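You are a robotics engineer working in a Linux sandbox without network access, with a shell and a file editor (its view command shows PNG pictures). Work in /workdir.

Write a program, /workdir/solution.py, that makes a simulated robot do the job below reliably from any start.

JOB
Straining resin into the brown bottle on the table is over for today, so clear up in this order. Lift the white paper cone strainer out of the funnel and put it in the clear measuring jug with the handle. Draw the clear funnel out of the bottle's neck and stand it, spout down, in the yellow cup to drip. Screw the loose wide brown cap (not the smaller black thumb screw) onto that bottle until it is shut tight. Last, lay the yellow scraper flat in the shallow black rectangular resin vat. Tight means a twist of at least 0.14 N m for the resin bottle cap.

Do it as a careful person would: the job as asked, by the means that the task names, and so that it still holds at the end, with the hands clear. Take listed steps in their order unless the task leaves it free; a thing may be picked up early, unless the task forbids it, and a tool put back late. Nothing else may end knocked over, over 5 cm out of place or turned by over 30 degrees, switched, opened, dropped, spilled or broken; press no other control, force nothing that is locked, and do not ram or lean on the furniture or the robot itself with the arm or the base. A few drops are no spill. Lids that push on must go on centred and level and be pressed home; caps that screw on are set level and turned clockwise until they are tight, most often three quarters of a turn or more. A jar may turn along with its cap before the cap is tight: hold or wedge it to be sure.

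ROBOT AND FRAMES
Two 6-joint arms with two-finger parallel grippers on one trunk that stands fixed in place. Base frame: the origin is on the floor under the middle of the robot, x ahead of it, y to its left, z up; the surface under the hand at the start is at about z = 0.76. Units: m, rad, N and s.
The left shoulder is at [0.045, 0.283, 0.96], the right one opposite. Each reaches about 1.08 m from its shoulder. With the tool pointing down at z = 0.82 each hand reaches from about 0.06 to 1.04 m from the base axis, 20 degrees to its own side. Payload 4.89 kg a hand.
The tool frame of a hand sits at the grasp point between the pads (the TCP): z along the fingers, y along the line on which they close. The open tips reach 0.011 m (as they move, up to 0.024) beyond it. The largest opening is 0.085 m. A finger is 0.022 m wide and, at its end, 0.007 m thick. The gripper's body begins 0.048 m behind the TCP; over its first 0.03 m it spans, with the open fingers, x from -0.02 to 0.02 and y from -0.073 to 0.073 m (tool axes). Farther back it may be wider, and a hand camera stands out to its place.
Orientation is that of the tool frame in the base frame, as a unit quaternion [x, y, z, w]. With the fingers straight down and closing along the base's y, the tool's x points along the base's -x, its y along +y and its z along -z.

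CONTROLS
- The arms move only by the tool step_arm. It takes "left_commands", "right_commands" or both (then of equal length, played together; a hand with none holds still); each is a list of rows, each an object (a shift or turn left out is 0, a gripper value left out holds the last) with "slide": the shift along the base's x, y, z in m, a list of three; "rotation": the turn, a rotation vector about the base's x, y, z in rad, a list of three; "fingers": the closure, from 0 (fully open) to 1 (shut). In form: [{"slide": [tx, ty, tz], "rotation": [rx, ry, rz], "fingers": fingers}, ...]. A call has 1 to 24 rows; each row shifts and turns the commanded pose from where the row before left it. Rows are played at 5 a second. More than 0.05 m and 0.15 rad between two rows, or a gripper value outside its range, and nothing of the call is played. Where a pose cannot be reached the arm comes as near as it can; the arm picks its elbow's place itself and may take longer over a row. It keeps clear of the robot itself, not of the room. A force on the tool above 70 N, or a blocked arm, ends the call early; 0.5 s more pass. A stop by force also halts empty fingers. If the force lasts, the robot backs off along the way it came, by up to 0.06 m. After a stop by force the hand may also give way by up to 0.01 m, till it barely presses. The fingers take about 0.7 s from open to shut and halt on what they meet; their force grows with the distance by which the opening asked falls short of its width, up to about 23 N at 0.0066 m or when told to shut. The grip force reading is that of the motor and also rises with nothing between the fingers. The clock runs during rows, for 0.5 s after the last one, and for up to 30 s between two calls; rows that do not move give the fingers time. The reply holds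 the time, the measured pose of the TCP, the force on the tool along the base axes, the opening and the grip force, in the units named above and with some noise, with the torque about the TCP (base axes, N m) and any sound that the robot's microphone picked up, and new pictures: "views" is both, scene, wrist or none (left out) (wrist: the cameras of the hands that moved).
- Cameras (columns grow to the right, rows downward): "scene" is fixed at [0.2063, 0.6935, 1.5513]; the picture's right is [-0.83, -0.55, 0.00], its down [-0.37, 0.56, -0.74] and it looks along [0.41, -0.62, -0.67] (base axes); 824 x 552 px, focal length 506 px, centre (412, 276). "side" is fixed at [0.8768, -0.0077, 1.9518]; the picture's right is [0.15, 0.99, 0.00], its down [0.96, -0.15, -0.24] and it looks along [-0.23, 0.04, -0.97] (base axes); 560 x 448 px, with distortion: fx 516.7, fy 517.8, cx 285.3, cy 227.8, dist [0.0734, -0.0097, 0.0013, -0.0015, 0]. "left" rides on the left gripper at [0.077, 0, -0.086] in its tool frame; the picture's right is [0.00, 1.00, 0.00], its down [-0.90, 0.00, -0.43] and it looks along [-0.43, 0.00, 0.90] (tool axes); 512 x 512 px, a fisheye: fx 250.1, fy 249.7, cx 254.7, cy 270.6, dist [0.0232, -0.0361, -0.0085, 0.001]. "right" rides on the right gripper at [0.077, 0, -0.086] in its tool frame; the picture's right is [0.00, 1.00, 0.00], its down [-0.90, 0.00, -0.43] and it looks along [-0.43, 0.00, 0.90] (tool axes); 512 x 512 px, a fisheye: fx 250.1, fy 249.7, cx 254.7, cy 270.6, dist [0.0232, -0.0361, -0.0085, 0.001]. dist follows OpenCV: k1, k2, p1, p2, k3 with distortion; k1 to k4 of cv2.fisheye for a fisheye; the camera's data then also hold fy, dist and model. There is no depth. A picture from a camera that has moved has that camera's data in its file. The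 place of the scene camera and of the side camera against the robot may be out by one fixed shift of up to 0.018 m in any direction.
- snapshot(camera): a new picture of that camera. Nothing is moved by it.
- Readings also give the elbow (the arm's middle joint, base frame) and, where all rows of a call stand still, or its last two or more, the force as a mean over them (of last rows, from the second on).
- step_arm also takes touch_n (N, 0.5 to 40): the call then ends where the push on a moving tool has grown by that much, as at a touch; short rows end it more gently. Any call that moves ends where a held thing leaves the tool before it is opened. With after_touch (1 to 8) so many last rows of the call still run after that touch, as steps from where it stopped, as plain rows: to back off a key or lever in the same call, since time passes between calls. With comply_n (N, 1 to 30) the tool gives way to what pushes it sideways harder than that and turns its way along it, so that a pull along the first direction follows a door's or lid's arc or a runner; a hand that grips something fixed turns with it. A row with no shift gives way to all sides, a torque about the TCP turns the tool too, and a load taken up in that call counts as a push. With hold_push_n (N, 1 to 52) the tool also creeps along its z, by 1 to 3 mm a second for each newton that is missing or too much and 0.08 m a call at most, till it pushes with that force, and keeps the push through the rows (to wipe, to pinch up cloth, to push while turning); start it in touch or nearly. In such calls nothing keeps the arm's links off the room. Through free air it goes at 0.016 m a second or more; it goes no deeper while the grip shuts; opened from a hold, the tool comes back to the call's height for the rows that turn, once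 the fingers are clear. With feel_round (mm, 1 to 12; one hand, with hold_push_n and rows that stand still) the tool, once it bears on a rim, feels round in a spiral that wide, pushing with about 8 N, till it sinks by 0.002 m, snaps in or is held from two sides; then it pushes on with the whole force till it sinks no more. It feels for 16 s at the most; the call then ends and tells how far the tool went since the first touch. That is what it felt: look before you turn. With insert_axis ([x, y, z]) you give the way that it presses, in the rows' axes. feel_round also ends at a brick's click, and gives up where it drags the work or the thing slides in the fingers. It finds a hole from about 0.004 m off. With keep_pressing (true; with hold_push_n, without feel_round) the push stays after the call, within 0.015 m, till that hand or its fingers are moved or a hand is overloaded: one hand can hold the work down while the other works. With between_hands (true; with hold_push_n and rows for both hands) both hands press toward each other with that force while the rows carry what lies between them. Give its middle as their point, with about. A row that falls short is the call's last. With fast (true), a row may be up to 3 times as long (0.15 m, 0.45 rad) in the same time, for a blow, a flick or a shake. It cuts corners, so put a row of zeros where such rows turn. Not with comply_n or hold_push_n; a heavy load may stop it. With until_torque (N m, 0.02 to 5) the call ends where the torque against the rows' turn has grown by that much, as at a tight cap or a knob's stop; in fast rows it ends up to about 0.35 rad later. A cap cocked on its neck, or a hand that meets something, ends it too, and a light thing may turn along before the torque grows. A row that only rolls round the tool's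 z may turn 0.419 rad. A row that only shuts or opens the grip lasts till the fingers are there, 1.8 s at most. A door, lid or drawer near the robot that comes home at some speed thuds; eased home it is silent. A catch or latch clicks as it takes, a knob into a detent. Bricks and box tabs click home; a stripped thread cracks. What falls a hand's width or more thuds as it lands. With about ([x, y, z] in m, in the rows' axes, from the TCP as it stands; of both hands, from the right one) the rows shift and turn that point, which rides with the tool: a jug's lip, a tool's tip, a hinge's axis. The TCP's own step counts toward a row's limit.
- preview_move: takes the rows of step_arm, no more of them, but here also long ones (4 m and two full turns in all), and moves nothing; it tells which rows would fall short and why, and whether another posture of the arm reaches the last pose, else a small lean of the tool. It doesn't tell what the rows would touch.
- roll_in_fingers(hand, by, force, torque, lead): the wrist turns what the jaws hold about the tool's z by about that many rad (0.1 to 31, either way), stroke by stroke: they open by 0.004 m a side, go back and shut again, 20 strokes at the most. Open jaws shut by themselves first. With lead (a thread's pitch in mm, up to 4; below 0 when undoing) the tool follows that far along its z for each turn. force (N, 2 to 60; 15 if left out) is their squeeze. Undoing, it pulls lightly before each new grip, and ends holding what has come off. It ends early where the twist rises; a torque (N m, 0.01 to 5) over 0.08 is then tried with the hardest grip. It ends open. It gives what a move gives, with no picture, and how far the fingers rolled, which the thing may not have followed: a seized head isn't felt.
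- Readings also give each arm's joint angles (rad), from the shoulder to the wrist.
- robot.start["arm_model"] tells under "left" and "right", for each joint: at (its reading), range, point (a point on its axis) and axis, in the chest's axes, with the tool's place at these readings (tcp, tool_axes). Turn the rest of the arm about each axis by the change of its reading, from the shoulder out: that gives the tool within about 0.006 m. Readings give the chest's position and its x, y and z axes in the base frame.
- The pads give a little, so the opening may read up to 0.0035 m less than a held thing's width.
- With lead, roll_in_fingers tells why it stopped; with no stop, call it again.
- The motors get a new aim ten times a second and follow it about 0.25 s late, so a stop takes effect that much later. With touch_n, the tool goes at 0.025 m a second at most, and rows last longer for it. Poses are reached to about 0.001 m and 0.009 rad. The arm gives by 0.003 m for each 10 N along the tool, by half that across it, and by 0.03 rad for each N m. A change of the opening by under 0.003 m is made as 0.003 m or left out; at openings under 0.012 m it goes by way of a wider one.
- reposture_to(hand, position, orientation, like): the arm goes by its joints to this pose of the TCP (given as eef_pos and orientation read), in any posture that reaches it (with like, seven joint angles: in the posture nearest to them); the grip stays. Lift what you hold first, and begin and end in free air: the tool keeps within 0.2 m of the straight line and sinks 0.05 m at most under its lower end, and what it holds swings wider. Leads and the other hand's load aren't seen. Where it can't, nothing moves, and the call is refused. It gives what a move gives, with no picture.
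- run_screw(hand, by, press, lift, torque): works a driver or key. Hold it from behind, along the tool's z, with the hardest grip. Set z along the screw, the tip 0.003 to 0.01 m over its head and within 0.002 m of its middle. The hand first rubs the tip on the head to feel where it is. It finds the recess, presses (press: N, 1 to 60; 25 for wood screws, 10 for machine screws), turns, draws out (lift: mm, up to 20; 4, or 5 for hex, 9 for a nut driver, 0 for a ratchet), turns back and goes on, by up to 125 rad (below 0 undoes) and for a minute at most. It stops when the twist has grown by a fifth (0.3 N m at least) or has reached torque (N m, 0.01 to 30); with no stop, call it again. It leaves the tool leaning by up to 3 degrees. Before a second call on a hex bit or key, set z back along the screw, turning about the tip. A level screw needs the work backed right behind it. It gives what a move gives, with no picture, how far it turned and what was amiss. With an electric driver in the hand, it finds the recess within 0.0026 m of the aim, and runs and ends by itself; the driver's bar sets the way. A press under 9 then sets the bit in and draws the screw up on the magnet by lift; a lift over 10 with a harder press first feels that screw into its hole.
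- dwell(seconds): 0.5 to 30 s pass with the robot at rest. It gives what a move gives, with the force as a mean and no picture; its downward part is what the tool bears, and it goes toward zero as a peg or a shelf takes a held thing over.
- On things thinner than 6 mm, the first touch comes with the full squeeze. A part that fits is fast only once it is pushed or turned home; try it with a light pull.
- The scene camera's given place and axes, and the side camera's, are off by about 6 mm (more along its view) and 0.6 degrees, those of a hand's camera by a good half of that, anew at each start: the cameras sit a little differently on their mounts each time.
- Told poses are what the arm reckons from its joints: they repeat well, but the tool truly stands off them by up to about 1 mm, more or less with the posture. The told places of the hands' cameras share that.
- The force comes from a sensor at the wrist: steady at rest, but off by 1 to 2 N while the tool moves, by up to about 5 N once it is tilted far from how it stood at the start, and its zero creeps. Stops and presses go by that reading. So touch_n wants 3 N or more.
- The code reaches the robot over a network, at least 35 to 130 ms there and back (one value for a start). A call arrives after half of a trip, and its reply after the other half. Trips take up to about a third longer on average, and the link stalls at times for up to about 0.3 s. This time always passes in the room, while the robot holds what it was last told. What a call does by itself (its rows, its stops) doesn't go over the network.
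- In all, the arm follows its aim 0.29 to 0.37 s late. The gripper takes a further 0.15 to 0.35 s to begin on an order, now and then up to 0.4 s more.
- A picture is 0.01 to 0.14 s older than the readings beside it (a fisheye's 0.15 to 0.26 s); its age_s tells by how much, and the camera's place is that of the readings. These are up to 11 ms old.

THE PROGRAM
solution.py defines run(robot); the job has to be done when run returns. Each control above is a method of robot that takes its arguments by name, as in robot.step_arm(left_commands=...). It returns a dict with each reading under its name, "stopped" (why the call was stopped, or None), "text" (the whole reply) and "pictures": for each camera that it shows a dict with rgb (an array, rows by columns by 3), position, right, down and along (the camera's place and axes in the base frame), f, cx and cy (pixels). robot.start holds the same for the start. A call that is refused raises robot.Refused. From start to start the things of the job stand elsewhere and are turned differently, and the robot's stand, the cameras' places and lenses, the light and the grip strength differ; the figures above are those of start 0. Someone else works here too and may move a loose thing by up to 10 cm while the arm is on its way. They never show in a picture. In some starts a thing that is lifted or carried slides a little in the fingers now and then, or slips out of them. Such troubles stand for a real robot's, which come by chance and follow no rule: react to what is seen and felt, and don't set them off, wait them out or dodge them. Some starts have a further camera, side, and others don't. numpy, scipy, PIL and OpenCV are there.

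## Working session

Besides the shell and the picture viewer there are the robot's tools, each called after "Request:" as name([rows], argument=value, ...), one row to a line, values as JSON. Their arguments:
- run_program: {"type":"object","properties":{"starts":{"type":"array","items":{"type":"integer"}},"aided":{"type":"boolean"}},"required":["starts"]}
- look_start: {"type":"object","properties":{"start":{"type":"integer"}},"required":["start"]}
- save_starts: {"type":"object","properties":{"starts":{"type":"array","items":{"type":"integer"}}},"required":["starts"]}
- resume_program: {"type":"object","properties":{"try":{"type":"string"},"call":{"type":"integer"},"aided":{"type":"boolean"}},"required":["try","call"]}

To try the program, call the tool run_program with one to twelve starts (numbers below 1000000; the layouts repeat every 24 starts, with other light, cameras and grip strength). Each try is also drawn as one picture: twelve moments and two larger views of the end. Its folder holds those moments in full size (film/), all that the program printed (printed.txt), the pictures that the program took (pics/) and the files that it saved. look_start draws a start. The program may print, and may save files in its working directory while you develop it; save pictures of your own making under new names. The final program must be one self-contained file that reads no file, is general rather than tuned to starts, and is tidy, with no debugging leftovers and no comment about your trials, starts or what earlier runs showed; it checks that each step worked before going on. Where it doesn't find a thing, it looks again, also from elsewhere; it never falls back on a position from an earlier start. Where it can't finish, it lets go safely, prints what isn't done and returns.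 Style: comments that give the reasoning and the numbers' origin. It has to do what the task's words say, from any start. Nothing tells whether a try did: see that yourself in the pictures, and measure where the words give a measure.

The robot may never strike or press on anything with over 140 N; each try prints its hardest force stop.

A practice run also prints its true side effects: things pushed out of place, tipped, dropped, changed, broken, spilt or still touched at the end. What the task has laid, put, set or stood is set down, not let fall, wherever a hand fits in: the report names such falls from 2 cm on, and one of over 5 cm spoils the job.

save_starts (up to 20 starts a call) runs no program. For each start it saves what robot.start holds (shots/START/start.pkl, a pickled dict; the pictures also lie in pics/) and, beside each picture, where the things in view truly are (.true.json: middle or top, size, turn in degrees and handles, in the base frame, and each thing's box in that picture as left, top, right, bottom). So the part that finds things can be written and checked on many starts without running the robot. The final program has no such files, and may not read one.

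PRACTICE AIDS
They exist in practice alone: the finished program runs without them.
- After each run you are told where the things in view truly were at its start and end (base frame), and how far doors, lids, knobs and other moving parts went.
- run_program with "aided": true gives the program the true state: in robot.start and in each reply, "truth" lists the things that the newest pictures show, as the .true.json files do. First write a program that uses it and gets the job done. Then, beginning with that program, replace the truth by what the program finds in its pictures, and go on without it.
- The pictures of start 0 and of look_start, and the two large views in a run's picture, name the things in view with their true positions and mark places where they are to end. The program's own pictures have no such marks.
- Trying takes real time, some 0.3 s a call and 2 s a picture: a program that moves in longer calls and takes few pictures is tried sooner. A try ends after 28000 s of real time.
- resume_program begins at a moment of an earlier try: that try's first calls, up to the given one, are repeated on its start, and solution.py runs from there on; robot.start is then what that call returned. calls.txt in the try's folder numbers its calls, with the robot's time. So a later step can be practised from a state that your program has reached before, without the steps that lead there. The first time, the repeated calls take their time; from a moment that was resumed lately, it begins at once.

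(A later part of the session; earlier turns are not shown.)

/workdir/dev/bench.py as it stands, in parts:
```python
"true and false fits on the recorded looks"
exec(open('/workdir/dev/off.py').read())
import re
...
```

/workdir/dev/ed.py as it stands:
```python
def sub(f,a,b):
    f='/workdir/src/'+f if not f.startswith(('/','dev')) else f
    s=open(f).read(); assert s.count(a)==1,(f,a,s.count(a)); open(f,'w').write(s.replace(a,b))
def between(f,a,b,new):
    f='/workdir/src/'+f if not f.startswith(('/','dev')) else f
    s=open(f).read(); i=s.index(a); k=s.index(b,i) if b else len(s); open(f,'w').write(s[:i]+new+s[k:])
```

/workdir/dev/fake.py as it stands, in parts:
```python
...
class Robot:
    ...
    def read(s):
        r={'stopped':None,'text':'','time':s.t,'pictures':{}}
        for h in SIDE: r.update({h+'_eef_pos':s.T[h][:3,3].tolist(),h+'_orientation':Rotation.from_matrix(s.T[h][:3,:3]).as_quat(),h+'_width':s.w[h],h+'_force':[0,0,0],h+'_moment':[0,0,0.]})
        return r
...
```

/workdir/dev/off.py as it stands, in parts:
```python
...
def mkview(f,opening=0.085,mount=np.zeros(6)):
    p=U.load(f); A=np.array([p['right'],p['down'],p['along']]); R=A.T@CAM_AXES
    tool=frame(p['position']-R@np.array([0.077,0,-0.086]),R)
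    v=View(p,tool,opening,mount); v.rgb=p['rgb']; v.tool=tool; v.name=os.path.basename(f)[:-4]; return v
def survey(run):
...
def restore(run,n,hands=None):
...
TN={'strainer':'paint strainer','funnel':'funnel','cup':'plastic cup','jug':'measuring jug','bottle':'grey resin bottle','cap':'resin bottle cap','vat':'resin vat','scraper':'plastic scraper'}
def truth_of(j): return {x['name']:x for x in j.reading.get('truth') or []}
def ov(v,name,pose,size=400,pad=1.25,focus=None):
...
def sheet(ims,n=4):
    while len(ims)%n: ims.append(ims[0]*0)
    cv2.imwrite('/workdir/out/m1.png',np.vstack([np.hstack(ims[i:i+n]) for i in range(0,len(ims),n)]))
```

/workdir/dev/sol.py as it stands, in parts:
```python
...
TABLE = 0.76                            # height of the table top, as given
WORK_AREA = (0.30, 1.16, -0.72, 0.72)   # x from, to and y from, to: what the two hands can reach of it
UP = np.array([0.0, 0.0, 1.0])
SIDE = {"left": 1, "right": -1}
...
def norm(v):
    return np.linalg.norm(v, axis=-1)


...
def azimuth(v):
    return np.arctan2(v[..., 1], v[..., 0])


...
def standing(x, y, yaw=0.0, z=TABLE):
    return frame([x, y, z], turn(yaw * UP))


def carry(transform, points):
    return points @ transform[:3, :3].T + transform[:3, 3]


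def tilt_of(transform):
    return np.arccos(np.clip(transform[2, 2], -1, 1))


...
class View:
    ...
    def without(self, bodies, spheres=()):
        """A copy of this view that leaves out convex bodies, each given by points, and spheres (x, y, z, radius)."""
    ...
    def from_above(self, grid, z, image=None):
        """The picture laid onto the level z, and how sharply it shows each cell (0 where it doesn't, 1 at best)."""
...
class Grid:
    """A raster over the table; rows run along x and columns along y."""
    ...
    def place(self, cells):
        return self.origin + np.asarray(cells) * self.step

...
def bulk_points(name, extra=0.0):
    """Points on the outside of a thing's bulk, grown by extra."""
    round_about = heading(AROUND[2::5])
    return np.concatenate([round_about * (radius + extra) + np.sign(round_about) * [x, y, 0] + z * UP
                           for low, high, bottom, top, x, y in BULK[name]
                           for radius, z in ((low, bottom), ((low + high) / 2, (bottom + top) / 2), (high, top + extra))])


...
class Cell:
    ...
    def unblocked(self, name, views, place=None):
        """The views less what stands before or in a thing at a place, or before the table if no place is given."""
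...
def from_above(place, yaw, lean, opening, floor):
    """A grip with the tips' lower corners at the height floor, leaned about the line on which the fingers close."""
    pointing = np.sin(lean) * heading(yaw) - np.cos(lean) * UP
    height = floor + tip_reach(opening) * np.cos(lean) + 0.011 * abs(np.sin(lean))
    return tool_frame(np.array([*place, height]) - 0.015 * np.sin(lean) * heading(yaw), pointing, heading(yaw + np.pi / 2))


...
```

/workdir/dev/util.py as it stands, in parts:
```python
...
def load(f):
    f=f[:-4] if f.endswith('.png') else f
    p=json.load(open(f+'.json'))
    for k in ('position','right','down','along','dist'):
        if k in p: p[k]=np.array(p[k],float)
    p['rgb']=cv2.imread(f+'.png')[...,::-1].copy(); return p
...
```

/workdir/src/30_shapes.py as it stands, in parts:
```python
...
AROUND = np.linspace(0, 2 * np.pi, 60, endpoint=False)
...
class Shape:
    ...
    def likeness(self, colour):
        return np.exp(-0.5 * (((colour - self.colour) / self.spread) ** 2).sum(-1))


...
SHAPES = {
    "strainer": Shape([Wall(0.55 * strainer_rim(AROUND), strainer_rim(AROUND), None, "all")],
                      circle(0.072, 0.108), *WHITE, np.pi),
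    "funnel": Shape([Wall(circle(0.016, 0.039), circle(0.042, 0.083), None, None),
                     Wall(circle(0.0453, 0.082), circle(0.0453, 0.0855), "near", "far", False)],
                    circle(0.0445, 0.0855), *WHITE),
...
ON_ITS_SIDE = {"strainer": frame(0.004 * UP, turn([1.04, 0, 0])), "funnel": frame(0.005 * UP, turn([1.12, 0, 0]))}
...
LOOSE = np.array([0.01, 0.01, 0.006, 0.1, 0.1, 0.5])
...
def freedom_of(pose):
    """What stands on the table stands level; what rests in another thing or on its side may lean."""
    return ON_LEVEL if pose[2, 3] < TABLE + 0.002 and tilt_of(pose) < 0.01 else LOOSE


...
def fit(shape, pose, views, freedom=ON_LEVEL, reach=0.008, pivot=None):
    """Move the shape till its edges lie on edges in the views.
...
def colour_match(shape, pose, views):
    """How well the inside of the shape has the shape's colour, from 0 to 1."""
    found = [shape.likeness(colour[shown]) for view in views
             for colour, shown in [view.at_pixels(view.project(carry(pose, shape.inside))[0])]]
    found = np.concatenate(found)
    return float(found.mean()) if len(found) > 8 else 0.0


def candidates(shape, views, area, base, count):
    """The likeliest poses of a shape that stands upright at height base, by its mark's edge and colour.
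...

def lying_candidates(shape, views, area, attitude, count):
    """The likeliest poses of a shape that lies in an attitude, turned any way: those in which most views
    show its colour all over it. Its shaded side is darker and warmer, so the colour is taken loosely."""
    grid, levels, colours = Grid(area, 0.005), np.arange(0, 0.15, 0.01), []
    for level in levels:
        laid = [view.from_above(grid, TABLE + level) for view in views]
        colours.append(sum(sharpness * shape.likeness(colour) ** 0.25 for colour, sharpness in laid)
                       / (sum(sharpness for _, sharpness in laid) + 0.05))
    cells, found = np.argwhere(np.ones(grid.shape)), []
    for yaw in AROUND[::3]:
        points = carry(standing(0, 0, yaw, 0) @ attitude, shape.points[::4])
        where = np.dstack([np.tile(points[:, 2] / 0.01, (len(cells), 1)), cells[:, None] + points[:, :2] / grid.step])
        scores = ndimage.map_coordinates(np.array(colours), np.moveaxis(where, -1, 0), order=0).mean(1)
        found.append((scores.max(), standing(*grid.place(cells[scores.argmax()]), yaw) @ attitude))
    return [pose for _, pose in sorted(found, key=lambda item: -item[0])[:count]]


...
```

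View /workdir/out/m1.png

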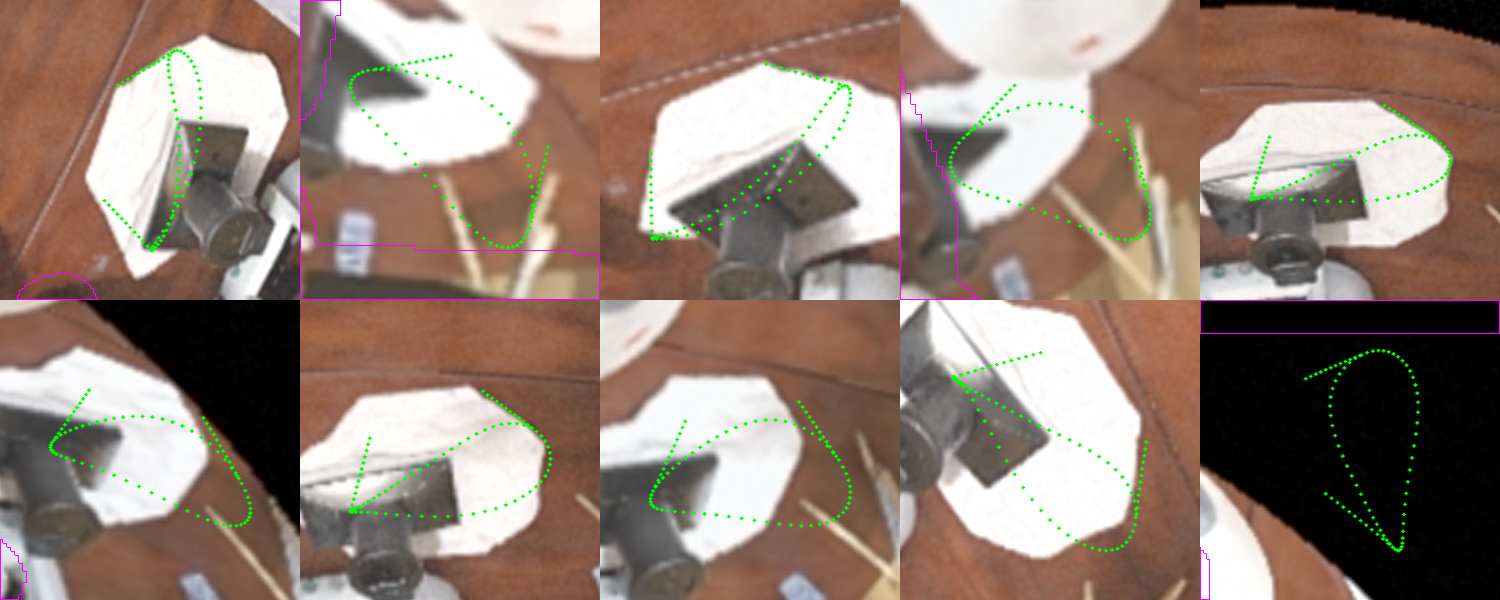

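```bash
cd /workdir && cat > /tmp/e.py <<'E'
exec(open('/workdir/dev/ed.py').read())
between('30_shapes.py','def lying_candidates',None,'''def lying_candidates(shape, views, earlier, area, attitude, count):
    """The likeliest poses of a shape that lies in an attitude, turned any way: those in which the views show its
    colour all over it, and earlier ones don't. Its shaded side is darker and warmer, so the colour is taken loosely."""
    grid = Grid(area, 0.005)

    def coloured(some, level):
        laid = [view.from_above(grid, TABLE + level) for view in some]
        return (sum(sharpness * shape.likeness(colour) ** 0.25 for colour, sharpness in laid)
                / (sum(sharpness for _, sharpness in laid) + 0.05))

    new = np.array([coloured(views, level) - coloured(earlier, level) for level in np.arange(0, 0.15, 0.01)])
    cells, found = np.argwhere(np.ones(grid.shape)), []
    for yaw in AROUND[::3]:
        points = carry(standing(0, 0, yaw, 0) @ attitude, shape.points[::4])
        where = np.dstack([np.tile(points[:, 2] / 0.01, (len(cells), 1)), cells[:, None] + points[:, :2] / grid.step])
        scores = ndimage.map_coordinates(new, np.moveaxis(where, -1, 0), order=0).mean(1)
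        found.append((scores.max(), standing(*grid.place(cells[scores.argmax()]), yaw) @ attitude))
    return [pose for _, pose in sorted(found, key=lambda item: -item[0])[:count]]


def area_round(near, reach):
    return np.clip(np.repeat(near, 2) + np.array([-reach, reach] * 2), *np.repeat(np.reshape(WORK_AREA, (2, 2)).T, 2, 1))


def best_fit(shape, guesses, views, near=(0.0, 0.0), far=np.inf):
    """The best pose no farther than far from a place, and its score: its edges' support times its colour's match."""
    best = None, 0.0
    for guess in guesses:
        pose, support = fit(shape, guess, views, freedom_of(guess))
        score = support * colour_match(shape, pose, views)
        if score > best[1] and norm(pose[:2, 3] - near) < far:
            best = pose, score
    return best


def find(name, views, base=TABLE, near=(0.0, 0.0), far=np.inf):
    """Pose and score of a thing that stands upright at the height base, no farther than far from a place."""
    shape = SHAPES[name]
    guesses = candidates(shape, views, area_round(near, far + norm(shape.mark[:, :2]).max() + 0.02), base, 4)
    yaws = np.arange(4) * np.pi / 4 if name == "strainer" else [0]       # its mark is round, but its rim is not
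    return best_fit(shape, [guess @ standing(0, 0, yaw, 0) for guess in guesses for yaw in yaws], views, near, far)


def find_lying(name, views, earlier, near, far):
    """Pose and score of a thing that has fallen on its side since the earlier views."""
    shape = SHAPES[name]
    guesses = lying_candidates(shape, views, earlier, area_round(near, far), ON_ITS_SIDE[name], 8)
    return best_fit(shape, [fit(shape, guess, views, LOOSE, 0.025)[0] for guess in guesses], views)


''')
sub('dev/off.py','def truth_of(j)','''def first_views(run):
    r=f'/workdir/runs/{run}'; sv=pickle.load(open(r+'/survey.pkl','rb'))
    V=[mkview(f,0.085,sv[3][h]) for h in SIDE for f in sorted(glob.glob(f'{r}/pics/*_{h}.png'))[:6]]
    return [v.without([carry(p,bulk_points(n,0.008)) for n,p in sv[0].items() if n in SHAPES]) for v in V]
def truth_of(j)''')
E
python /tmp/e.py; cat > /tmp/a.py <<'E'
exec(open('/workdir/dev/off.py').read())
V=[]; B=first_views('021_start10')
for n in (23,24,25,26,27):
    j,W=restore('021_start10',n); V+=W
W=j.unblocked('strainer',V); t=time.time(); sh=SHAPES['strainer']
G=lying_candidates(sh,W,B,(0.35,1.0,-0.2,0.45),ON_ITS_SIDE['strainer'],8); print(time.time()-t)
for g in G:
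    p,s=fit(sh,g,W,LOOSE,0.025); q,s2=fit(sh,p,W,LOOSE)
    print(carry(g,0.063*UP).round(3),np.degrees(azimuth(g[:3,2])).round(),'->',carry(q,0.063*UP).round(3),np.degrees(azimuth(q[:3,2])).round(),np.degrees(tilt_of(q)).round(),round(s,2),round(s2,2),round(colour_match(sh,q,W),2))
t=time.time(); p,s=find_lying('strainer',W,B,np.array([0.67,0.137]),0.3); print(carry(p,0.063*UP).round(3),s,time.time()-t)
sheet([ov(v,'strainer',p,300,1.5) for v in W],5)
E
python /tmp/a.py
```

```text
0.720771312713623
[0.639 0.068 0.796] -36.0 -> [0.647 0.083 0.792] -43.0 58.0 0.32 0.31 0.55
[0.657 0.086 0.796] -54.0 -> [0.648 0.096 0.811] -54.0 64.0 0.33 0.35 0.61
[0.698 0.074 0.796] 126.0 -> [0.695 0.079 0.782] 133.0 51.0 0.24 0.25 0.57
[0.662 0.049 0.796] 54.0 -> [0.679 0.048 0.802] 67.0 62.0 0.31 0.33 0.63
[0.652 0.058 0.796] -18.0 -> [0.655 0.074 0.792] -28.0 59.0 0.26 0.29 0.55
[0.654 0.055 0.796] -0.0 -> [0.659 0.064 0.781] -10.0 58.0 0.24 0.26 0.52
[0.677 0.068 0.796] -72.0 -> [0.671 0.075 0.811] -81.0 64.0 0.33 0.34 0.57
[0.676 0.047 0.796] 144.0 -> [0.684 0.042 0.801] 139.0 64.0 0.23 0.24 0.64
[0.672 0.076 0.812] 0.2023818786891951 1.205716609954834
```

View /workdir/out/m1.png

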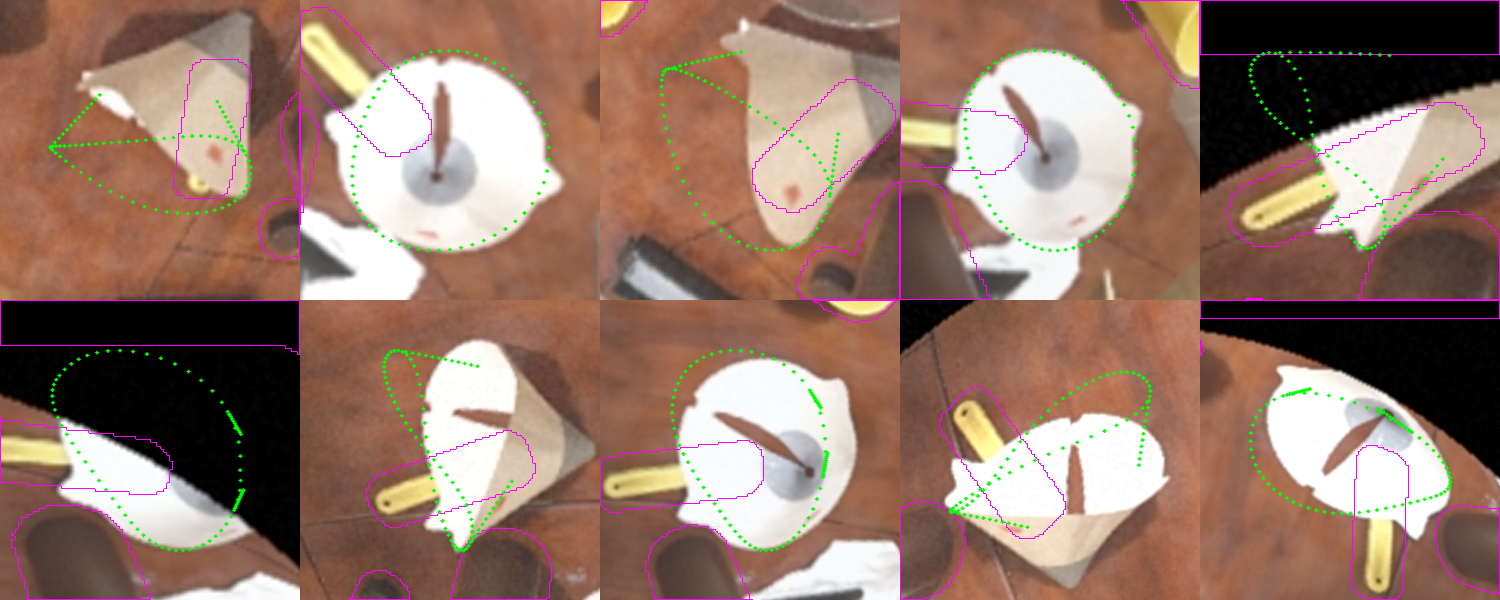

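```bash
cd /workdir; wc -l src/* dev/*; cat src/00_head.py src/10_geometry.py src/20_camera.py
```

```text
    29 src/00_head.py
    59 src/10_geometry.py
   180 src/20_camera.py
   275 src/30_shapes.py
   109 src/40_room.py
   139 src/50_arm.py
   251 src/60_cell.py
   308 src/70_job.py
   230 src/80_steps.py
    46 dev/bench.py
     6 dev/build.py
    55 dev/cal.py
     6 dev/crops.py
     6 dev/ed.py
    73 dev/fake.py
     1 dev/fk.sh
    76 dev/hook.py
    21 dev/lg.py
    61 dev/mini.py
    15 dev/mont.py
    31 dev/mount_check.py
    68 dev/off.py
    16 dev/res.py
    20 dev/slides.py
  1580 dev/sol.py
    16 dev/t_cling.py
    97 dev/util.py
  3774 total
"""Clear up after straining resin.

Strainer into the jug, funnel into the cup, cap onto the bottle, scraper into the vat.
Everything is found with the two hand cameras; base frame, metres, radians and newtons throughout.
"""
import contextlib
import copy

import cv2
import numpy as np
from scipy import ndimage
from scipy.optimize import least_squares
from scipy.spatial.transform import Rotation

TABLE = 0.76                            # height of the table top, as given
WORK_AREA = (0.30, 1.16, -0.72, 0.72)   # x from, to and y from, to: what the two hands can reach of it
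UP = np.array([0.0, 0.0, 1.0])
SIDE = {"left": 1, "right": -1}
OTHER = {"left": "right", "right": "left"}


class Trouble(Exception):
    """A step did not work out."""


class NoWay(Trouble):
    """A move was not begun, since no clear way was found for it."""


# ---------------------------------------------------------------------------------------------
# Geometry
# ---------------------------------------------------------------------------------------------

def norm(v):
    return np.linalg.norm(v, axis=-1)


def unit(v):
    return v / (norm(v)[..., None] + 1e-12)


def wrap(angle):
    return (angle + np.pi) % (2 * np.pi) - np.pi


def heading(angle):
    """Level unit vector(s) at that azimuth."""
    angle = np.asarray(angle, float)
    return np.stack([np.cos(angle), np.sin(angle), 0 * angle], -1)


def azimuth(v):
    return np.arctan2(v[..., 1], v[..., 0])


def turn(rotation_vector):
    return Rotation.from_rotvec(rotation_vector).as_matrix()


def frame(position, axes=np.eye(3)):
    """A 4 x 4 rigid transform."""
    result = np.eye(4)
    result[:3, :3], result[:3, 3] = axes, position
    return result


def standing(x, y, yaw=0.0, z=TABLE):
    return frame([x, y, z], turn(yaw * UP))


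def carry(transform, points):
    return points @ transform[:3, :3].T + transform[:3, 3]


def tilt_of(transform):
    return np.arccos(np.clip(transform[2, 2], -1, 1))


def block(xs, ys, zs, count=4):
    """Points that fill a box."""
    return np.stack(np.meshgrid(*(np.linspace(*span, count) for span in (xs, ys, zs))), -1).reshape(-1, 3)


def tip_reach(opening):
    """How far the finger tips stand beyond the TCP: 0.024 shut and 0.011 open, on links 0.057 long."""
    return 0.024 - 0.057 + np.sqrt(0.057 ** 2 - (opening / 2 - 0.006) ** 2)


# ---------------------------------------------------------------------------------------------
# Pictures
# ---------------------------------------------------------------------------------------------

class View:
    """One fisheye picture of a hand's camera, with the place it was taken from."""

    FIELD = np.radians(62)      # the image circle ends 64 degrees off the axis

    def __init__(self, picture, tool, opening, mount):
        self.told_eye = np.array(picture["position"], float)
        self.told_axes = np.array([picture[name] for name in ("right", "down", "along")], float)
        self.focal = np.array([picture["f"], picture.get("fy", picture["f"])], float)
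        self.centre = np.array([picture["cx"], picture["cy"]], float)
        self.lens = np.r_[np.array(picture["dist"], float)[3::-1], 1.0]
        self.set_mount(mount)
        # In logarithms, shade and exposure change only the first channel: brightness, redness, yellowness.
        logs = np.log(np.asarray(picture["rgb"], np.float32) + 8)
        colour = np.dstack([logs.mean(2), logs[..., 0] - logs[..., 1], logs[..., 1] - logs[..., 2]])
        self.colour = cv2.GaussianBlur(colour, (0, 0), 0.7)
        self.clear = np.ones(logs.shape[:2], np.uint8)
        tip, half = tip_reach(opening), opening / 2
        self.hide(carry(tool, block((-0.02, 0.02), (-0.035, 0.035), (-0.09, -0.059))))
        for side in (-1, 1):        # each finger: its pad, its two links and its knuckle
            mirror = np.array([1, side, 1])
            pad = block((-0.011, 0.011), (half + 0.001, half + 0.008), (tip - 0.04, tip - 0.002))
            joint = block((-0.014, 0.014), (half + 0.002, half + 0.03), (tip - 0.06, tip - 0.044))
            knuckle = block((-0.018, 0.018), (0.012, 0.068), (-0.09, -0.066))
            self.hide(carry(tool, np.r_[pad, joint[joint[:, 1] < half + 0.015]] * mirror))
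            self.hide(carry(tool, np.r_[joint, knuckle] * mirror))

    def set_mount(self, mount):
        """Correct the told place by a shift and a turn (six numbers) in the camera's own axes."""
        self.eye = self.told_eye + mount[:3] @ self.told_axes
        self.axes = turn(mount[3:]).T @ self.told_axes

    def hide(self, points):
        """Leave out the part of the picture that a convex body of these points covers."""
        pixels, off_axis = self.project(points)
        pixels = pixels[off_axis < 1.7]
        if len(pixels) > 2:
            hull = cv2.convexHull(pixels.round().astype(np.int32))
            cv2.fillConvexPoly(self.clear, hull, 0)
            cv2.polylines(self.clear, [hull], True, 0, 5)

    def without(self, bodies, spheres=()):
        """A copy of this view that leaves out convex bodies, each given by points, and spheres (x, y, z, radius)."""
        other = copy.copy(self)
        other.clear = self.clear.copy()
        for points in bodies:
            other.hide(points)
        for sphere in spheres:
            across = np.linalg.svd([sphere[:3] - self.eye])[2][1:]
            other.hide(sphere[:3] + 1.1 * sphere[3] * heading(AROUND[::5])[:, :2] @ across)
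        return other

    def project(self, points):
        """Pixels of points, and their angles off the camera's axis."""
        local = (points - self.eye) @ self.axes.T
        radius = np.hypot(local[..., 0], local[..., 1]) + 1e-9
        angle = np.arctan2(radius, local[..., 2])
        bent = angle * np.polyval(self.lens, np.minimum(angle, 1.2) ** 2)
        return local[..., :2] * (bent / radius)[..., None] * self.focal + self.centre, angle

    def on_level(self, pixels, z):
        """Where the rays of pixels meet the level z."""
        flat = (pixels - self.centre) / self.focal
        bent = angle = norm(flat) + 1e-9
        for _ in range(8):
            angle = bent / np.polyval(self.lens, angle ** 2)
        rays = np.c_[flat * (np.sin(angle) / bent)[:, None], np.cos(angle)] @ self.axes
        return self.eye + rays * ((z - self.eye[2]) / rays[:, 2])[:, None]

    def at_pixels(self, pixels, image=None):
        """Colours at a 2-D array of pixels, and whether these show the room."""
        pixels = pixels.astype(np.float32)
        inside = norm((pixels - self.centre) / self.focal) < self.FIELD * np.polyval(self.lens, self.FIELD ** 2)
        shown = cv2.remap(self.clear, pixels, None, cv2.INTER_NEAREST) > 0
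        return cv2.remap(self.colour if image is None else image, pixels, None, cv2.INTER_LINEAR), shown & inside

    def from_above(self, grid, z, image=None):
        """The picture laid onto the level z, and how sharply it shows each cell (0 where it doesn't, 1 at best)."""
        points = grid.coarse + z * UP
        rays = points - self.eye
        pixel_size = norm(rays) / self.focal[0] / np.sqrt(np.maximum(-unit(rays)[..., 2], 1e-6))
        colour, shown = self.at_pixels(grid.refine(self.project(points)[0]), image)
        sharpness = grid.refine(1 / (1 + (pixel_size / 0.002) ** 2))
        return colour, sharpness * cv2.erode(shown.astype(np.uint8), np.ones((5, 5)))


class Grid:
    """A raster over the table; rows run along x and columns along y."""

    COARSE = 4      # projection is smooth, so it is worked out for every fourth cell only

    def __init__(self, area, step):
        self.step, self.origin = step, np.array([area[0], area[2]], float)
        counts = [int((area[k + 1] - area[k]) / step / self.COARSE) + 1 for k in (0, 2)]
        self.shape = (counts[0] * self.COARSE, counts[1] * self.COARSE)
        cells = np.stack(np.meshgrid(*map(np.arange, counts), indexing="ij"), -1)
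        self.coarse = np.dstack([self.place((cells + 0.5) * self.COARSE - 0.5), np.zeros(counts)])

    def place(self, cells):
        return self.origin + np.asarray(cells) * self.step

    def cell(self, places):
        return (np.asarray(places)[..., :2] - self.origin) / self.step

    def refine(self, values):
        return cv2.resize(values.astype(np.float32), self.shape[::-1], interpolation=cv2.INTER_LINEAR)


def table_colour(views):
    """The table fills most of the work area, so its colour is the median there."""
    grid = Grid(WORK_AREA, 0.01)
    laid = [view.from_above(grid, TABLE) for view in views]
    return np.median(np.concatenate([colour[sharpness > 0.4] for colour, sharpness in laid]), 0)


def is_table(colour, table):
    """Where colours are the table's: its grain, gloss and shadows make it greyer or darker, but not another hue."""
    bright, red, yellow = np.moveaxis(cv2.GaussianBlur(colour, (0, 0), 1.2), -1, 0)
    hue_off = abs(np.arctan2(yellow, red) - np.arctan2(table[2], table[1]))
    return (abs(red / table[1] - 1.05) < 0.55) & (hue_off < 0.33) & (bright < table[0] + 0.7)


def grain_matches(views, table, reach):
    """Pairs of pixels in two views that show the same bit of the table's grain, within reach cells of 1.5 mm."""
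    grid, half = Grid(WORK_AREA, 0.0015), 18
    laid = []
    for view in views:
        colour, sharpness = view.from_above(grid, TABLE)
        bare = (sharpness > 0.3) & is_table(colour, table)
        grain = cv2.GaussianBlur(colour[..., 0], (0, 0), 1.0) - cv2.GaussianBlur(colour[..., 0], (0, 0), 6)
        laid.append((grain, cv2.blur(bare.astype(np.float32), (2 * half + 13,) * 2, borderType=0) > 0.95))
    matches, far = [], half + reach
    for a, (grain_a, bare_a) in enumerate(laid):
        for b, (grain_b, bare_b) in enumerate(laid[:a]):
            for i, j in np.argwhere((bare_a & bare_b)[far:-far:half, far:-far:half]) * half + far:
                score = cv2.matchTemplate(grain_b[i - far:i + far + 1, j - far:j + far + 1],
                                          grain_a[i - half:i + half + 1, j - half:j + half + 1], cv2.TM_CCOEFF_NORMED)
                u, v = np.unravel_index(score.argmax(), score.shape)
                if score[u, v] < 0.6 or min(u, v) == 0 or max(u, v) == 2 * reach:
                    continue
                # A parabola through the peak gives its place, and how well it is fixed along and across the grain.
                s = score[u - 1:u + 2, v - 1:v + 2]
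                mixed = (s[0, 2] + s[2, 0] - s[0, 0] - s[2, 2]) / 4
                bend = np.array([[2 * s[1, 1] - s[0, 1] - s[2, 1], mixed], [mixed, 2 * s[1, 1] - s[1, 0] - s[1, 2]]])
                if np.linalg.eigvalsh(bend)[0] > 1e-3:
                    shift = np.array([u, v]) - reach + np.linalg.solve(bend, [s[2, 1] - s[0, 1], s[1, 2] - s[1, 0]]) / 2
                    matches.append((a, b, views[a].project(np.r_[grid.place((i, j)), TABLE])[0],
                                    views[b].project(np.r_[grid.place((i, j) + shift), TABLE])[0],
                                    np.linalg.cholesky(bend / (1.05 - s[1, 1])).T))
    return matches


def calibrate(views, table):
    """Find how a camera really sits on its hand: all its pictures must put the table's grain in the same place."""
    mount = np.zeros(6)
    spread = np.r_[[0.004] * 3, [0.008] * 3]    # what is told of the mounts: some 4 mm and half a degree
    for reach in (9, 3):
        matches = grain_matches(views, table, reach)
        if len(matches) < 20:
            break
        first, second, first_pixels, second_pixels, weights = map(np.array, zip(*matches))

        def misfit(trial):
            gaps = np.zeros((len(matches), 3))
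            for k, view in enumerate(views):
                view.set_mount(trial)
                gaps[first == k] += view.on_level(first_pixels[first == k], TABLE)
                gaps[second == k] -= view.on_level(second_pixels[second == k], TABLE)
            return np.r_[np.einsum("nij,nj->ni", weights, gaps[:, :2] * 1000).ravel(), trial / spread]

        mount = least_squares(misfit, mount, loss="soft_l1", f_scale=0.3, x_scale=0.001).x
        for view in views:
            view.set_mount(mount)
    return mount
```

```bash
cd /workdir; cat src/30_shapes.py
```

```text
# ---------------------------------------------------------------------------------------------
# The things, and how they are found
# ---------------------------------------------------------------------------------------------

AROUND = np.linspace(0, 2 * np.pi, 60, endpoint=False)


def circle(radius, z):
    return radius * heading(AROUND) + z * UP


def polygon(corners, step=0.005):
    """Points about a step apart along a closed line through the corners."""
    corners = np.array(corners, float)
    return np.concatenate([a + (b - a) * (np.arange(n)[:, None] + 0.5) / n
                           for a, b in zip(corners, np.roll(corners, -1, 0)) for n in [int(norm(b - a) / step) + 1]])


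def rectangle(x, y, z):
    return polygon([(x, y, z), (-x, y, z), (-x, -y, z), (x, -y, z)], 0.007)


def strainer_rim(angle):
    """The strainer's wavy rim, from its tip; the two ears lie at angles 0 and pi, where it dips."""
    angle = np.asarray(angle, float)
    radius = 0.0771 + 0.0031 * np.cos(2 * angle)
    height = 0.1151 - 0.0105 * np.cos(2 * angle) - 0.0013 * np.cos(4 * angle)
    return radius[..., None] * heading(angle) + height[..., None] * UP


class Wall:
    """A band between two closed counter-clockwise curves. Each curve shows as an edge "all" round, on the
    side "near" to the eye, on the "far" side, or not at all; a round band shows its two flanks too."""

    def __init__(self, lower, upper, lower_shows, upper_shows, flanks=True):
        self.lower, self.upper, self.shows, self.flanks = lower, upper, (lower_shows, upper_shows), flanks
        self.along = unit(np.roll(upper, -1, 0) - np.roll(upper, 1, 0))
        self.outward = np.cross(self.along, upper - lower)

    def edges(self, eye):
        """Points on the edges that an eye sees, with the edges' directions."""
        facing = ((eye - self.upper) * self.outward).sum(1)
        seen = {"all": np.isfinite(facing), "near": facing > 0, "far": facing < 0, None: np.isnan(facing)}
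        parts = [(curve[seen[shows]], self.along[seen[shows]])
                 for curve, shows in zip((self.lower, self.upper), self.shows)]
        for i in np.flatnonzero(facing * np.roll(facing, -1) < 0) if self.flanks else []:
            j = (i + 1) % len(facing)
            share = facing[i] / (facing[i] - facing[j])
            low, high = (curve[i] + share * (curve[j] - curve[i]) for curve in (self.lower, self.upper))
            steps = np.linspace(0.08, 0.92, int(norm(high - low) / 0.006) + 2)[:, None]
            parts.append((low + steps * (high - low), np.tile(unit(high - low), (len(steps), 1))))
        return parts


class Shape:
    """A thing's walls in its own frame (origin at its lowest middle point, z up), and how it looks.

    mark: a level curve that is sought from above. colour, spread: of what lies inside that curve, in the
    channels of View.colour. period: the yaw after which it looks the same (0 if it is round).
    levels: the shares of the mark's height at which that colour shows.
    """

    def __init__(self, walls, mark, colour, spread, period=0.0, levels=(1.0,)):
        self.walls, self.mark, self.period = walls, mark, period
        self.inside = np.stack([mark[::3] * [share, share, level] for share in (0.3, 0.7) for level in levels])
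        self.colour, self.spread = np.array(colour, np.float32), np.array(spread, np.float32)
        self.points = np.concatenate([np.r_[wall.lower, wall.upper] for wall in walls])

    def edges(self, eye):
        parts = [part for wall in self.walls for part in wall.edges(eye)]
        return np.concatenate([part[0] for part in parts]), np.concatenate([part[1] for part in parts])

    def likeness(self, colour):
        return np.exp(-0.5 * (((colour - self.colour) / self.spread) ** 2).sum(-1))


BLADE = block((-0.074, -0.03), (-0.024, 0.024), (0.0, 0.002), 2)        # of the scraper


def scraper_shape():
    """A thin blade 0.042 wide that runs into a handle 0.023 wide and 0.01 high; x points to the handle's end."""
    half = [(0.0705, 0.003, 0.008), (0.0675, 0.0085, 0.008), (0.060, 0.0113, 0.008), (0.003, 0.0113, 0.008),
            (-0.022, 0.0085, 0.004), (-0.040, 0.0185, 0.002), (-0.0705, 0.021, 0.001)]
    top = polygon(half + [(x, -y, z) for x, y, z in half[::-1]], 0.004)
    return Shape([Wall(top * [1, 1, 0.2], top, "near", "far", False)], top * [1, 1, 0] + 0.005 * UP,
                 (5.3, 0.05, 0.5), (0.6, 0.14, 0.25), 2 * np.pi)


# Sizes and colours were measured from close pictures of the things.
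WHITE = (5.45, 0.0, 0.0), (0.45, 0.12, 0.14)
BOTTLE_WALLS = [Wall(circle(0.0375, 0.003), circle(0.0375, 0.123), "near", None),         # body
                Wall(circle(0.0187, 0.145), circle(0.0185, 0.166), None, None),           # neck
                Wall(circle(0.016, 0.15), circle(0.016, 0.168), None, "all", False)]      # mouth
SHAPES = {
    "strainer": Shape([Wall(0.55 * strainer_rim(AROUND), strainer_rim(AROUND), None, "all")],
                      circle(0.072, 0.108), *WHITE, np.pi),
    "funnel": Shape([Wall(circle(0.016, 0.039), circle(0.042, 0.083), None, None),
                     Wall(circle(0.0453, 0.082), circle(0.0453, 0.0855), "near", "far", False)],
                    circle(0.0445, 0.0855), *WHITE),
    "bottle": Shape(BOTTLE_WALLS, circle(0.0375, 0.123), (4.2, 0.22, 0.1), (0.6, 0.14, 0.12),
                    levels=(1.12,)),        # the shoulder, above the white label
    "jug": Shape([Wall(circle(0.0485, 0.002), circle(0.0595, 0.145), "all", "all")], circle(0.0595, 0.145),
                 (4.9, 0.21, 0.13), (0.5, 0.16, 0.13), levels=(1.0, 0.55, 0.1)),
    "cup": Shape([Wall(circle(0.027, 0.0), circle(0.0365, 0.1), "near", "all")], circle(0.0365, 0.1),
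                 (5.0, 0.19, 0.93), (0.8, 0.18, 0.4), levels=(1.0, 0.55, 0.1)),
    "cap": Shape([Wall(circle(0.0215, 0.0), circle(0.0212, 0.0215), "near", "all")], circle(0.0212, 0.0215),
                 (4.25, 0.25, 0.15), (0.5, 0.12, 0.11)),
    "vat": Shape([Wall(rectangle(0.082, 0.054, 0.0), rectangle(0.082, 0.054, 0.026), "near", "far", False),
                  Wall(rectangle(0.076, 0.048, 0.004), rectangle(0.076, 0.048, 0.026), "far", "near", False)],
                 rectangle(0.074, 0.045, 0.012), (5.0, 0.0, -0.06), (0.7, 0.14, 0.18), np.pi),
    "scraper": scraper_shape(),
}
# The cones can't stand on the table. They lie on their tip and their rim, the strainer with its ears to the sides.
ON_ITS_SIDE = {"strainer": frame(0.004 * UP, turn([1.04, 0, 0])), "funnel": frame(0.005 * UP, turn([1.12, 0, 0]))}
CONTRAST = np.array([1.0, 2.0, 2.0], np.float32)    # the table's grain is mostly in brightness, so hue counts double

# How far a fit may move a thing from where it began: three shifts, then three turns.
ON_LEVEL = np.array([0.05, 0.05, 1e-5, 1e-5, 1e-5, 1.0])
LOOSE = np.array([0.01, 0.01, 0.006, 0.1, 0.1, 0.5])
IN_GRIP = np.array([0.004, 0.001, 0.004, 0.02, 0.1, 0.02])      # in the tool's axes: between flat pads it can slide and pivot


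def freedom_of(pose):
    """What stands on the table stands level; what rests in another thing or on its side may lean."""
    return ON_LEVEL if pose[2, 3] < TABLE + 0.002 and tilt_of(pose) < 0.01 else LOOSE


def moved(pose, change, pivot):
    """A pose after a change that is given in the frame pivot."""
    return pivot @ frame(change[:3], turn(change[3:])) @ np.linalg.inv(pivot) @ pose


def edge_evidence(shape, pose, pivot, view, reach):
    """For each edge point of the shape in a view: where edges lie across it within reach (offsets in pixels),
    how clear they are (0 to 1), how the point moves across with the pose, and how many pixels reach is."""
    points, directions = shape.edges(carry(np.linalg.inv(pose), view.eye))
    pixels = view.project(carry(pose, points))[0]
    along = unit(view.project(carry(pose, points + 1e-4 * directions))[0] - pixels)
    across = along[:, ::-1] * [1, -1]
    span = max(2.5, min(reach * view.focal[0] / norm(pose[:3, 3] - view.eye), 20))
    offsets = np.arange(-23, 24.0)
    lines = [view.at_pixels(pixels[:, None] + offsets[:, None] * across[:, None] + shift * along[:, None])
             for shift in (-1.3, 0, 1.3)]       # three lines side by side play down edges that run askew
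    profile = sum(colour for colour, _ in lines) / 3
    shown = ndimage.minimum_filter1d(lines[1][1], 5, 1)
    step = norm((profile[:, 2:] - profile[:, :-2]) * CONTRAST)
    before, here, after = step[:, :-2], step[:, 1:-1], step[:, 2:]
    peaks = (here > before) & (here >= after) & shown[:, 2:-2] & (abs(offsets[2:-2]) <= span + 1)
    where = offsets[2:-2] + peaks * 0.5 * (after - before) / np.maximum(2 * here - before - after, 1e-6)
    clearness = peaks * here ** 2 / (here ** 2 + 0.12 ** 2)     # 0.12 is about twice the step of the grain
    nudged = [view.project(carry(moved(pose, 1e-4 * axis, pivot), points))[0] for axis in np.eye(6)]
    motion = ((nudged - pixels) * across).sum(2).T / 1e-4
    keep = shown[:, 23]
    return where[keep], clearness[keep], motion[keep], np.full(keep.sum(), span)


def fit(shape, pose, views, freedom=ON_LEVEL, reach=0.008, pivot=None):
    """Move the shape till its edges lie on edges in the views.

    Returns the pose, and the share of its visible edges that the views bear out.
    """
    if pivot is None:
        pivot, freedom = pose, freedom * [1, 1, 1, 1, 1, 1 if shape.period else 1e-5]
    start, total = pose, np.zeros(6)
    for share in (1.0, 0.5, 0.2):
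        evidence = [edge_evidence(shape, pose, pivot, view, share * reach) for view in views]
        where, clearness, motion, span = map(np.concatenate, zip(*evidence))
        if len(where) < 15:
            return start, 0.0
        change = np.zeros(6)
        for narrowing in (0.6, 0.5, 0.4, 0.3, 0.25, 0.2):
            # Each point leans to the edges near it, softly at first; one with no clear edge near counts little.
            width = np.maximum(span * narrowing, 0.8)[:, None]
            pull = clearness * np.exp(-0.5 * ((where - (motion @ change)[:, None]) / width) ** 2)
            pull /= pull.sum(1, keepdims=True) + 0.3
            weights = pull.sum(1)
            change = np.linalg.solve(motion.T @ (motion * weights[:, None]) + np.diag(8 / freedom ** 2),
                                     motion.T @ (pull * where).sum(1) - 8 * total / freedom ** 2)
        pose, total = moved(pose, change, pivot), total + change
    near = abs(where - (motion @ change)[:, None]) < 1.5
    return pose, float((clearness * near).max(1).mean())


def colour_match(shape, pose, views):
    """How well the inside of the shape has the shape's colour, from 0 to 1."""
    found = [shape.likeness(colour[shown]) for view in views
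             for colour, shown in [view.at_pixels(view.project(carry(pose, shape.inside))[0])]]
    found = np.concatenate(found)
    return float(found.mean()) if len(found) > 8 else 0.0


def candidates(shape, views, area, base, count):
    """The likeliest poses of a shape that stands upright at height base, by its mark's edge and colour.

    Laid onto the mark's level, all views show the mark in the same place, while things at other heights blur.
    """
    grid = Grid(area, 0.002)
    edges, likeness, weight = (np.zeros(grid.shape, kind) for kind in (np.complex64, np.float32, np.float32))
    for view in views:
        colour, sharpness = view.from_above(grid, base + shape.mark[0, 2])
        smooth = cv2.GaussianBlur(colour * CONTRAST, (0, 0), 0.8)
        # Squared as complex numbers, gradients keep their line and lose their sign.
        slope = ((cv2.Sobel(smooth, -1, 0, 1) + 1j * cv2.Sobel(smooth, -1, 1, 0)) ** 2).sum(2) / 16
        edges += sharpness * slope / (abs(slope) + 0.12 ** 2)
        likeness += sharpness * shape.likeness(colour)
        weight += sharpness
    edges, likeness = (field / (weight + 0.05) for field in (edges, likeness))
    half = int(norm(shape.mark[:, :2]).max() / grid.step) + 3
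    yaws = np.arange(0, shape.period + 1e-6, np.radians(6)) if shape.period and np.ptp(norm(shape.mark)) > 1e-6 else [0]
    scores = []
    for yaw in yaws:
        curve = carry(standing(0, 0, yaw), shape.mark)[:, :2] / grid.step + half
        along = unit(np.roll(curve, -1, 0) - np.roll(curve, 1, 0))
        line = np.zeros((2 * half + 1,) * 2, np.complex64)
        np.add.at(line, tuple(curve.round().astype(int).T), -(along @ [1, 1j]) ** 2 / len(curve))
        inside = cv2.fillPoly(np.zeros(line.shape, np.float32), [curve[:, ::-1].round().astype(np.int32)], 1)
        outline = sum(cv2.filter2D(part(edges).copy(), -1, part(line).copy(), borderType=0)
                      for part in (np.real, np.imag))
        scores.append(np.maximum(outline, 0) * cv2.filter2D(likeness, -1, inside / inside.sum(), borderType=0))
    best, turned = np.max(scores, 0), np.argmax(scores, 0)
    peaks = np.argwhere((best == ndimage.maximum_filter(best, 11)) & (best > 0.3 * best.max()) & (best > 0.01))
    peaks = sorted(map(tuple, peaks), key=lambda cell: -best[cell])[:count]
    return [standing(*grid.place(cell), yaws[turned[cell]], base) for cell in peaks]


def lying_candidates(shape, views, earlier, area, attitude, count):
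    """The likeliest poses of a shape that lies in an attitude, turned any way: those in which the views show its
    colour all over it, and earlier ones don't. Its shaded side is darker and warmer, so the colour is taken loosely."""
    grid = Grid(area, 0.005)

    def coloured(some, level):
        laid = [view.from_above(grid, TABLE + level) for view in some]
        return (sum(sharpness * shape.likeness(colour) ** 0.25 for colour, sharpness in laid)
                / (sum(sharpness for _, sharpness in laid) + 0.05))

    new = np.array([coloured(views, level) - coloured(earlier, level) for level in np.arange(0, 0.15, 0.01)])
    cells, found = np.argwhere(np.ones(grid.shape)), []
    for yaw in AROUND[::3]:
        points = carry(standing(0, 0, yaw, 0) @ attitude, shape.points[::4])
        where = np.dstack([np.tile(points[:, 2] / 0.01, (len(cells), 1)), cells[:, None] + points[:, :2] / grid.step])
        scores = ndimage.map_coordinates(new, np.moveaxis(where, -1, 0), order=0).mean(1)
        found.append((scores.max(), standing(*grid.place(cells[scores.argmax()]), yaw) @ attitude))
    return [pose for _, pose in sorted(found, key=lambda item: -item[0])[:count]]


def area_round(near, reach):
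    return np.clip(np.repeat(near, 2) + np.array([-reach, reach] * 2), *np.repeat(np.reshape(WORK_AREA, (2, 2)).T, 2, 1))


def best_fit(shape, guesses, views, near=(0.0, 0.0), far=np.inf):
    """The best pose no farther than far from a place, and its score: its edges' support times its colour's match."""
    best = None, 0.0
    for guess in guesses:
        pose, support = fit(shape, guess, views, freedom_of(guess))
        score = support * colour_match(shape, pose, views)
        if score > best[1] and norm(pose[:2, 3] - near) < far:
            best = pose, score
    return best


def find(name, views, base=TABLE, near=(0.0, 0.0), far=np.inf):
    """Pose and score of a thing that stands upright at the height base, no farther than far from a place."""
    shape = SHAPES[name]
    guesses = candidates(shape, views, area_round(near, far + norm(shape.mark[:, :2]).max() + 0.02), base, 4)
    yaws = np.arange(4) * np.pi / 4 if name == "strainer" else [0]       # its mark is round, but its rim is not
    return best_fit(shape, [guess @ standing(0, 0, yaw, 0) for guess in guesses for yaw in yaws], views, near, far)


def find_lying(name, views, earlier, near, far):
    """Pose and score of a thing that has fallen on its side since the earlier views."""
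    shape = SHAPES[name]
    guesses = lying_candidates(shape, views, earlier, area_round(near, far), ON_ITS_SIDE[name], 8)
    return best_fit(shape, [fit(shape, guess, views, LOOSE, 0.025)[0] for guess in guesses], views)
```

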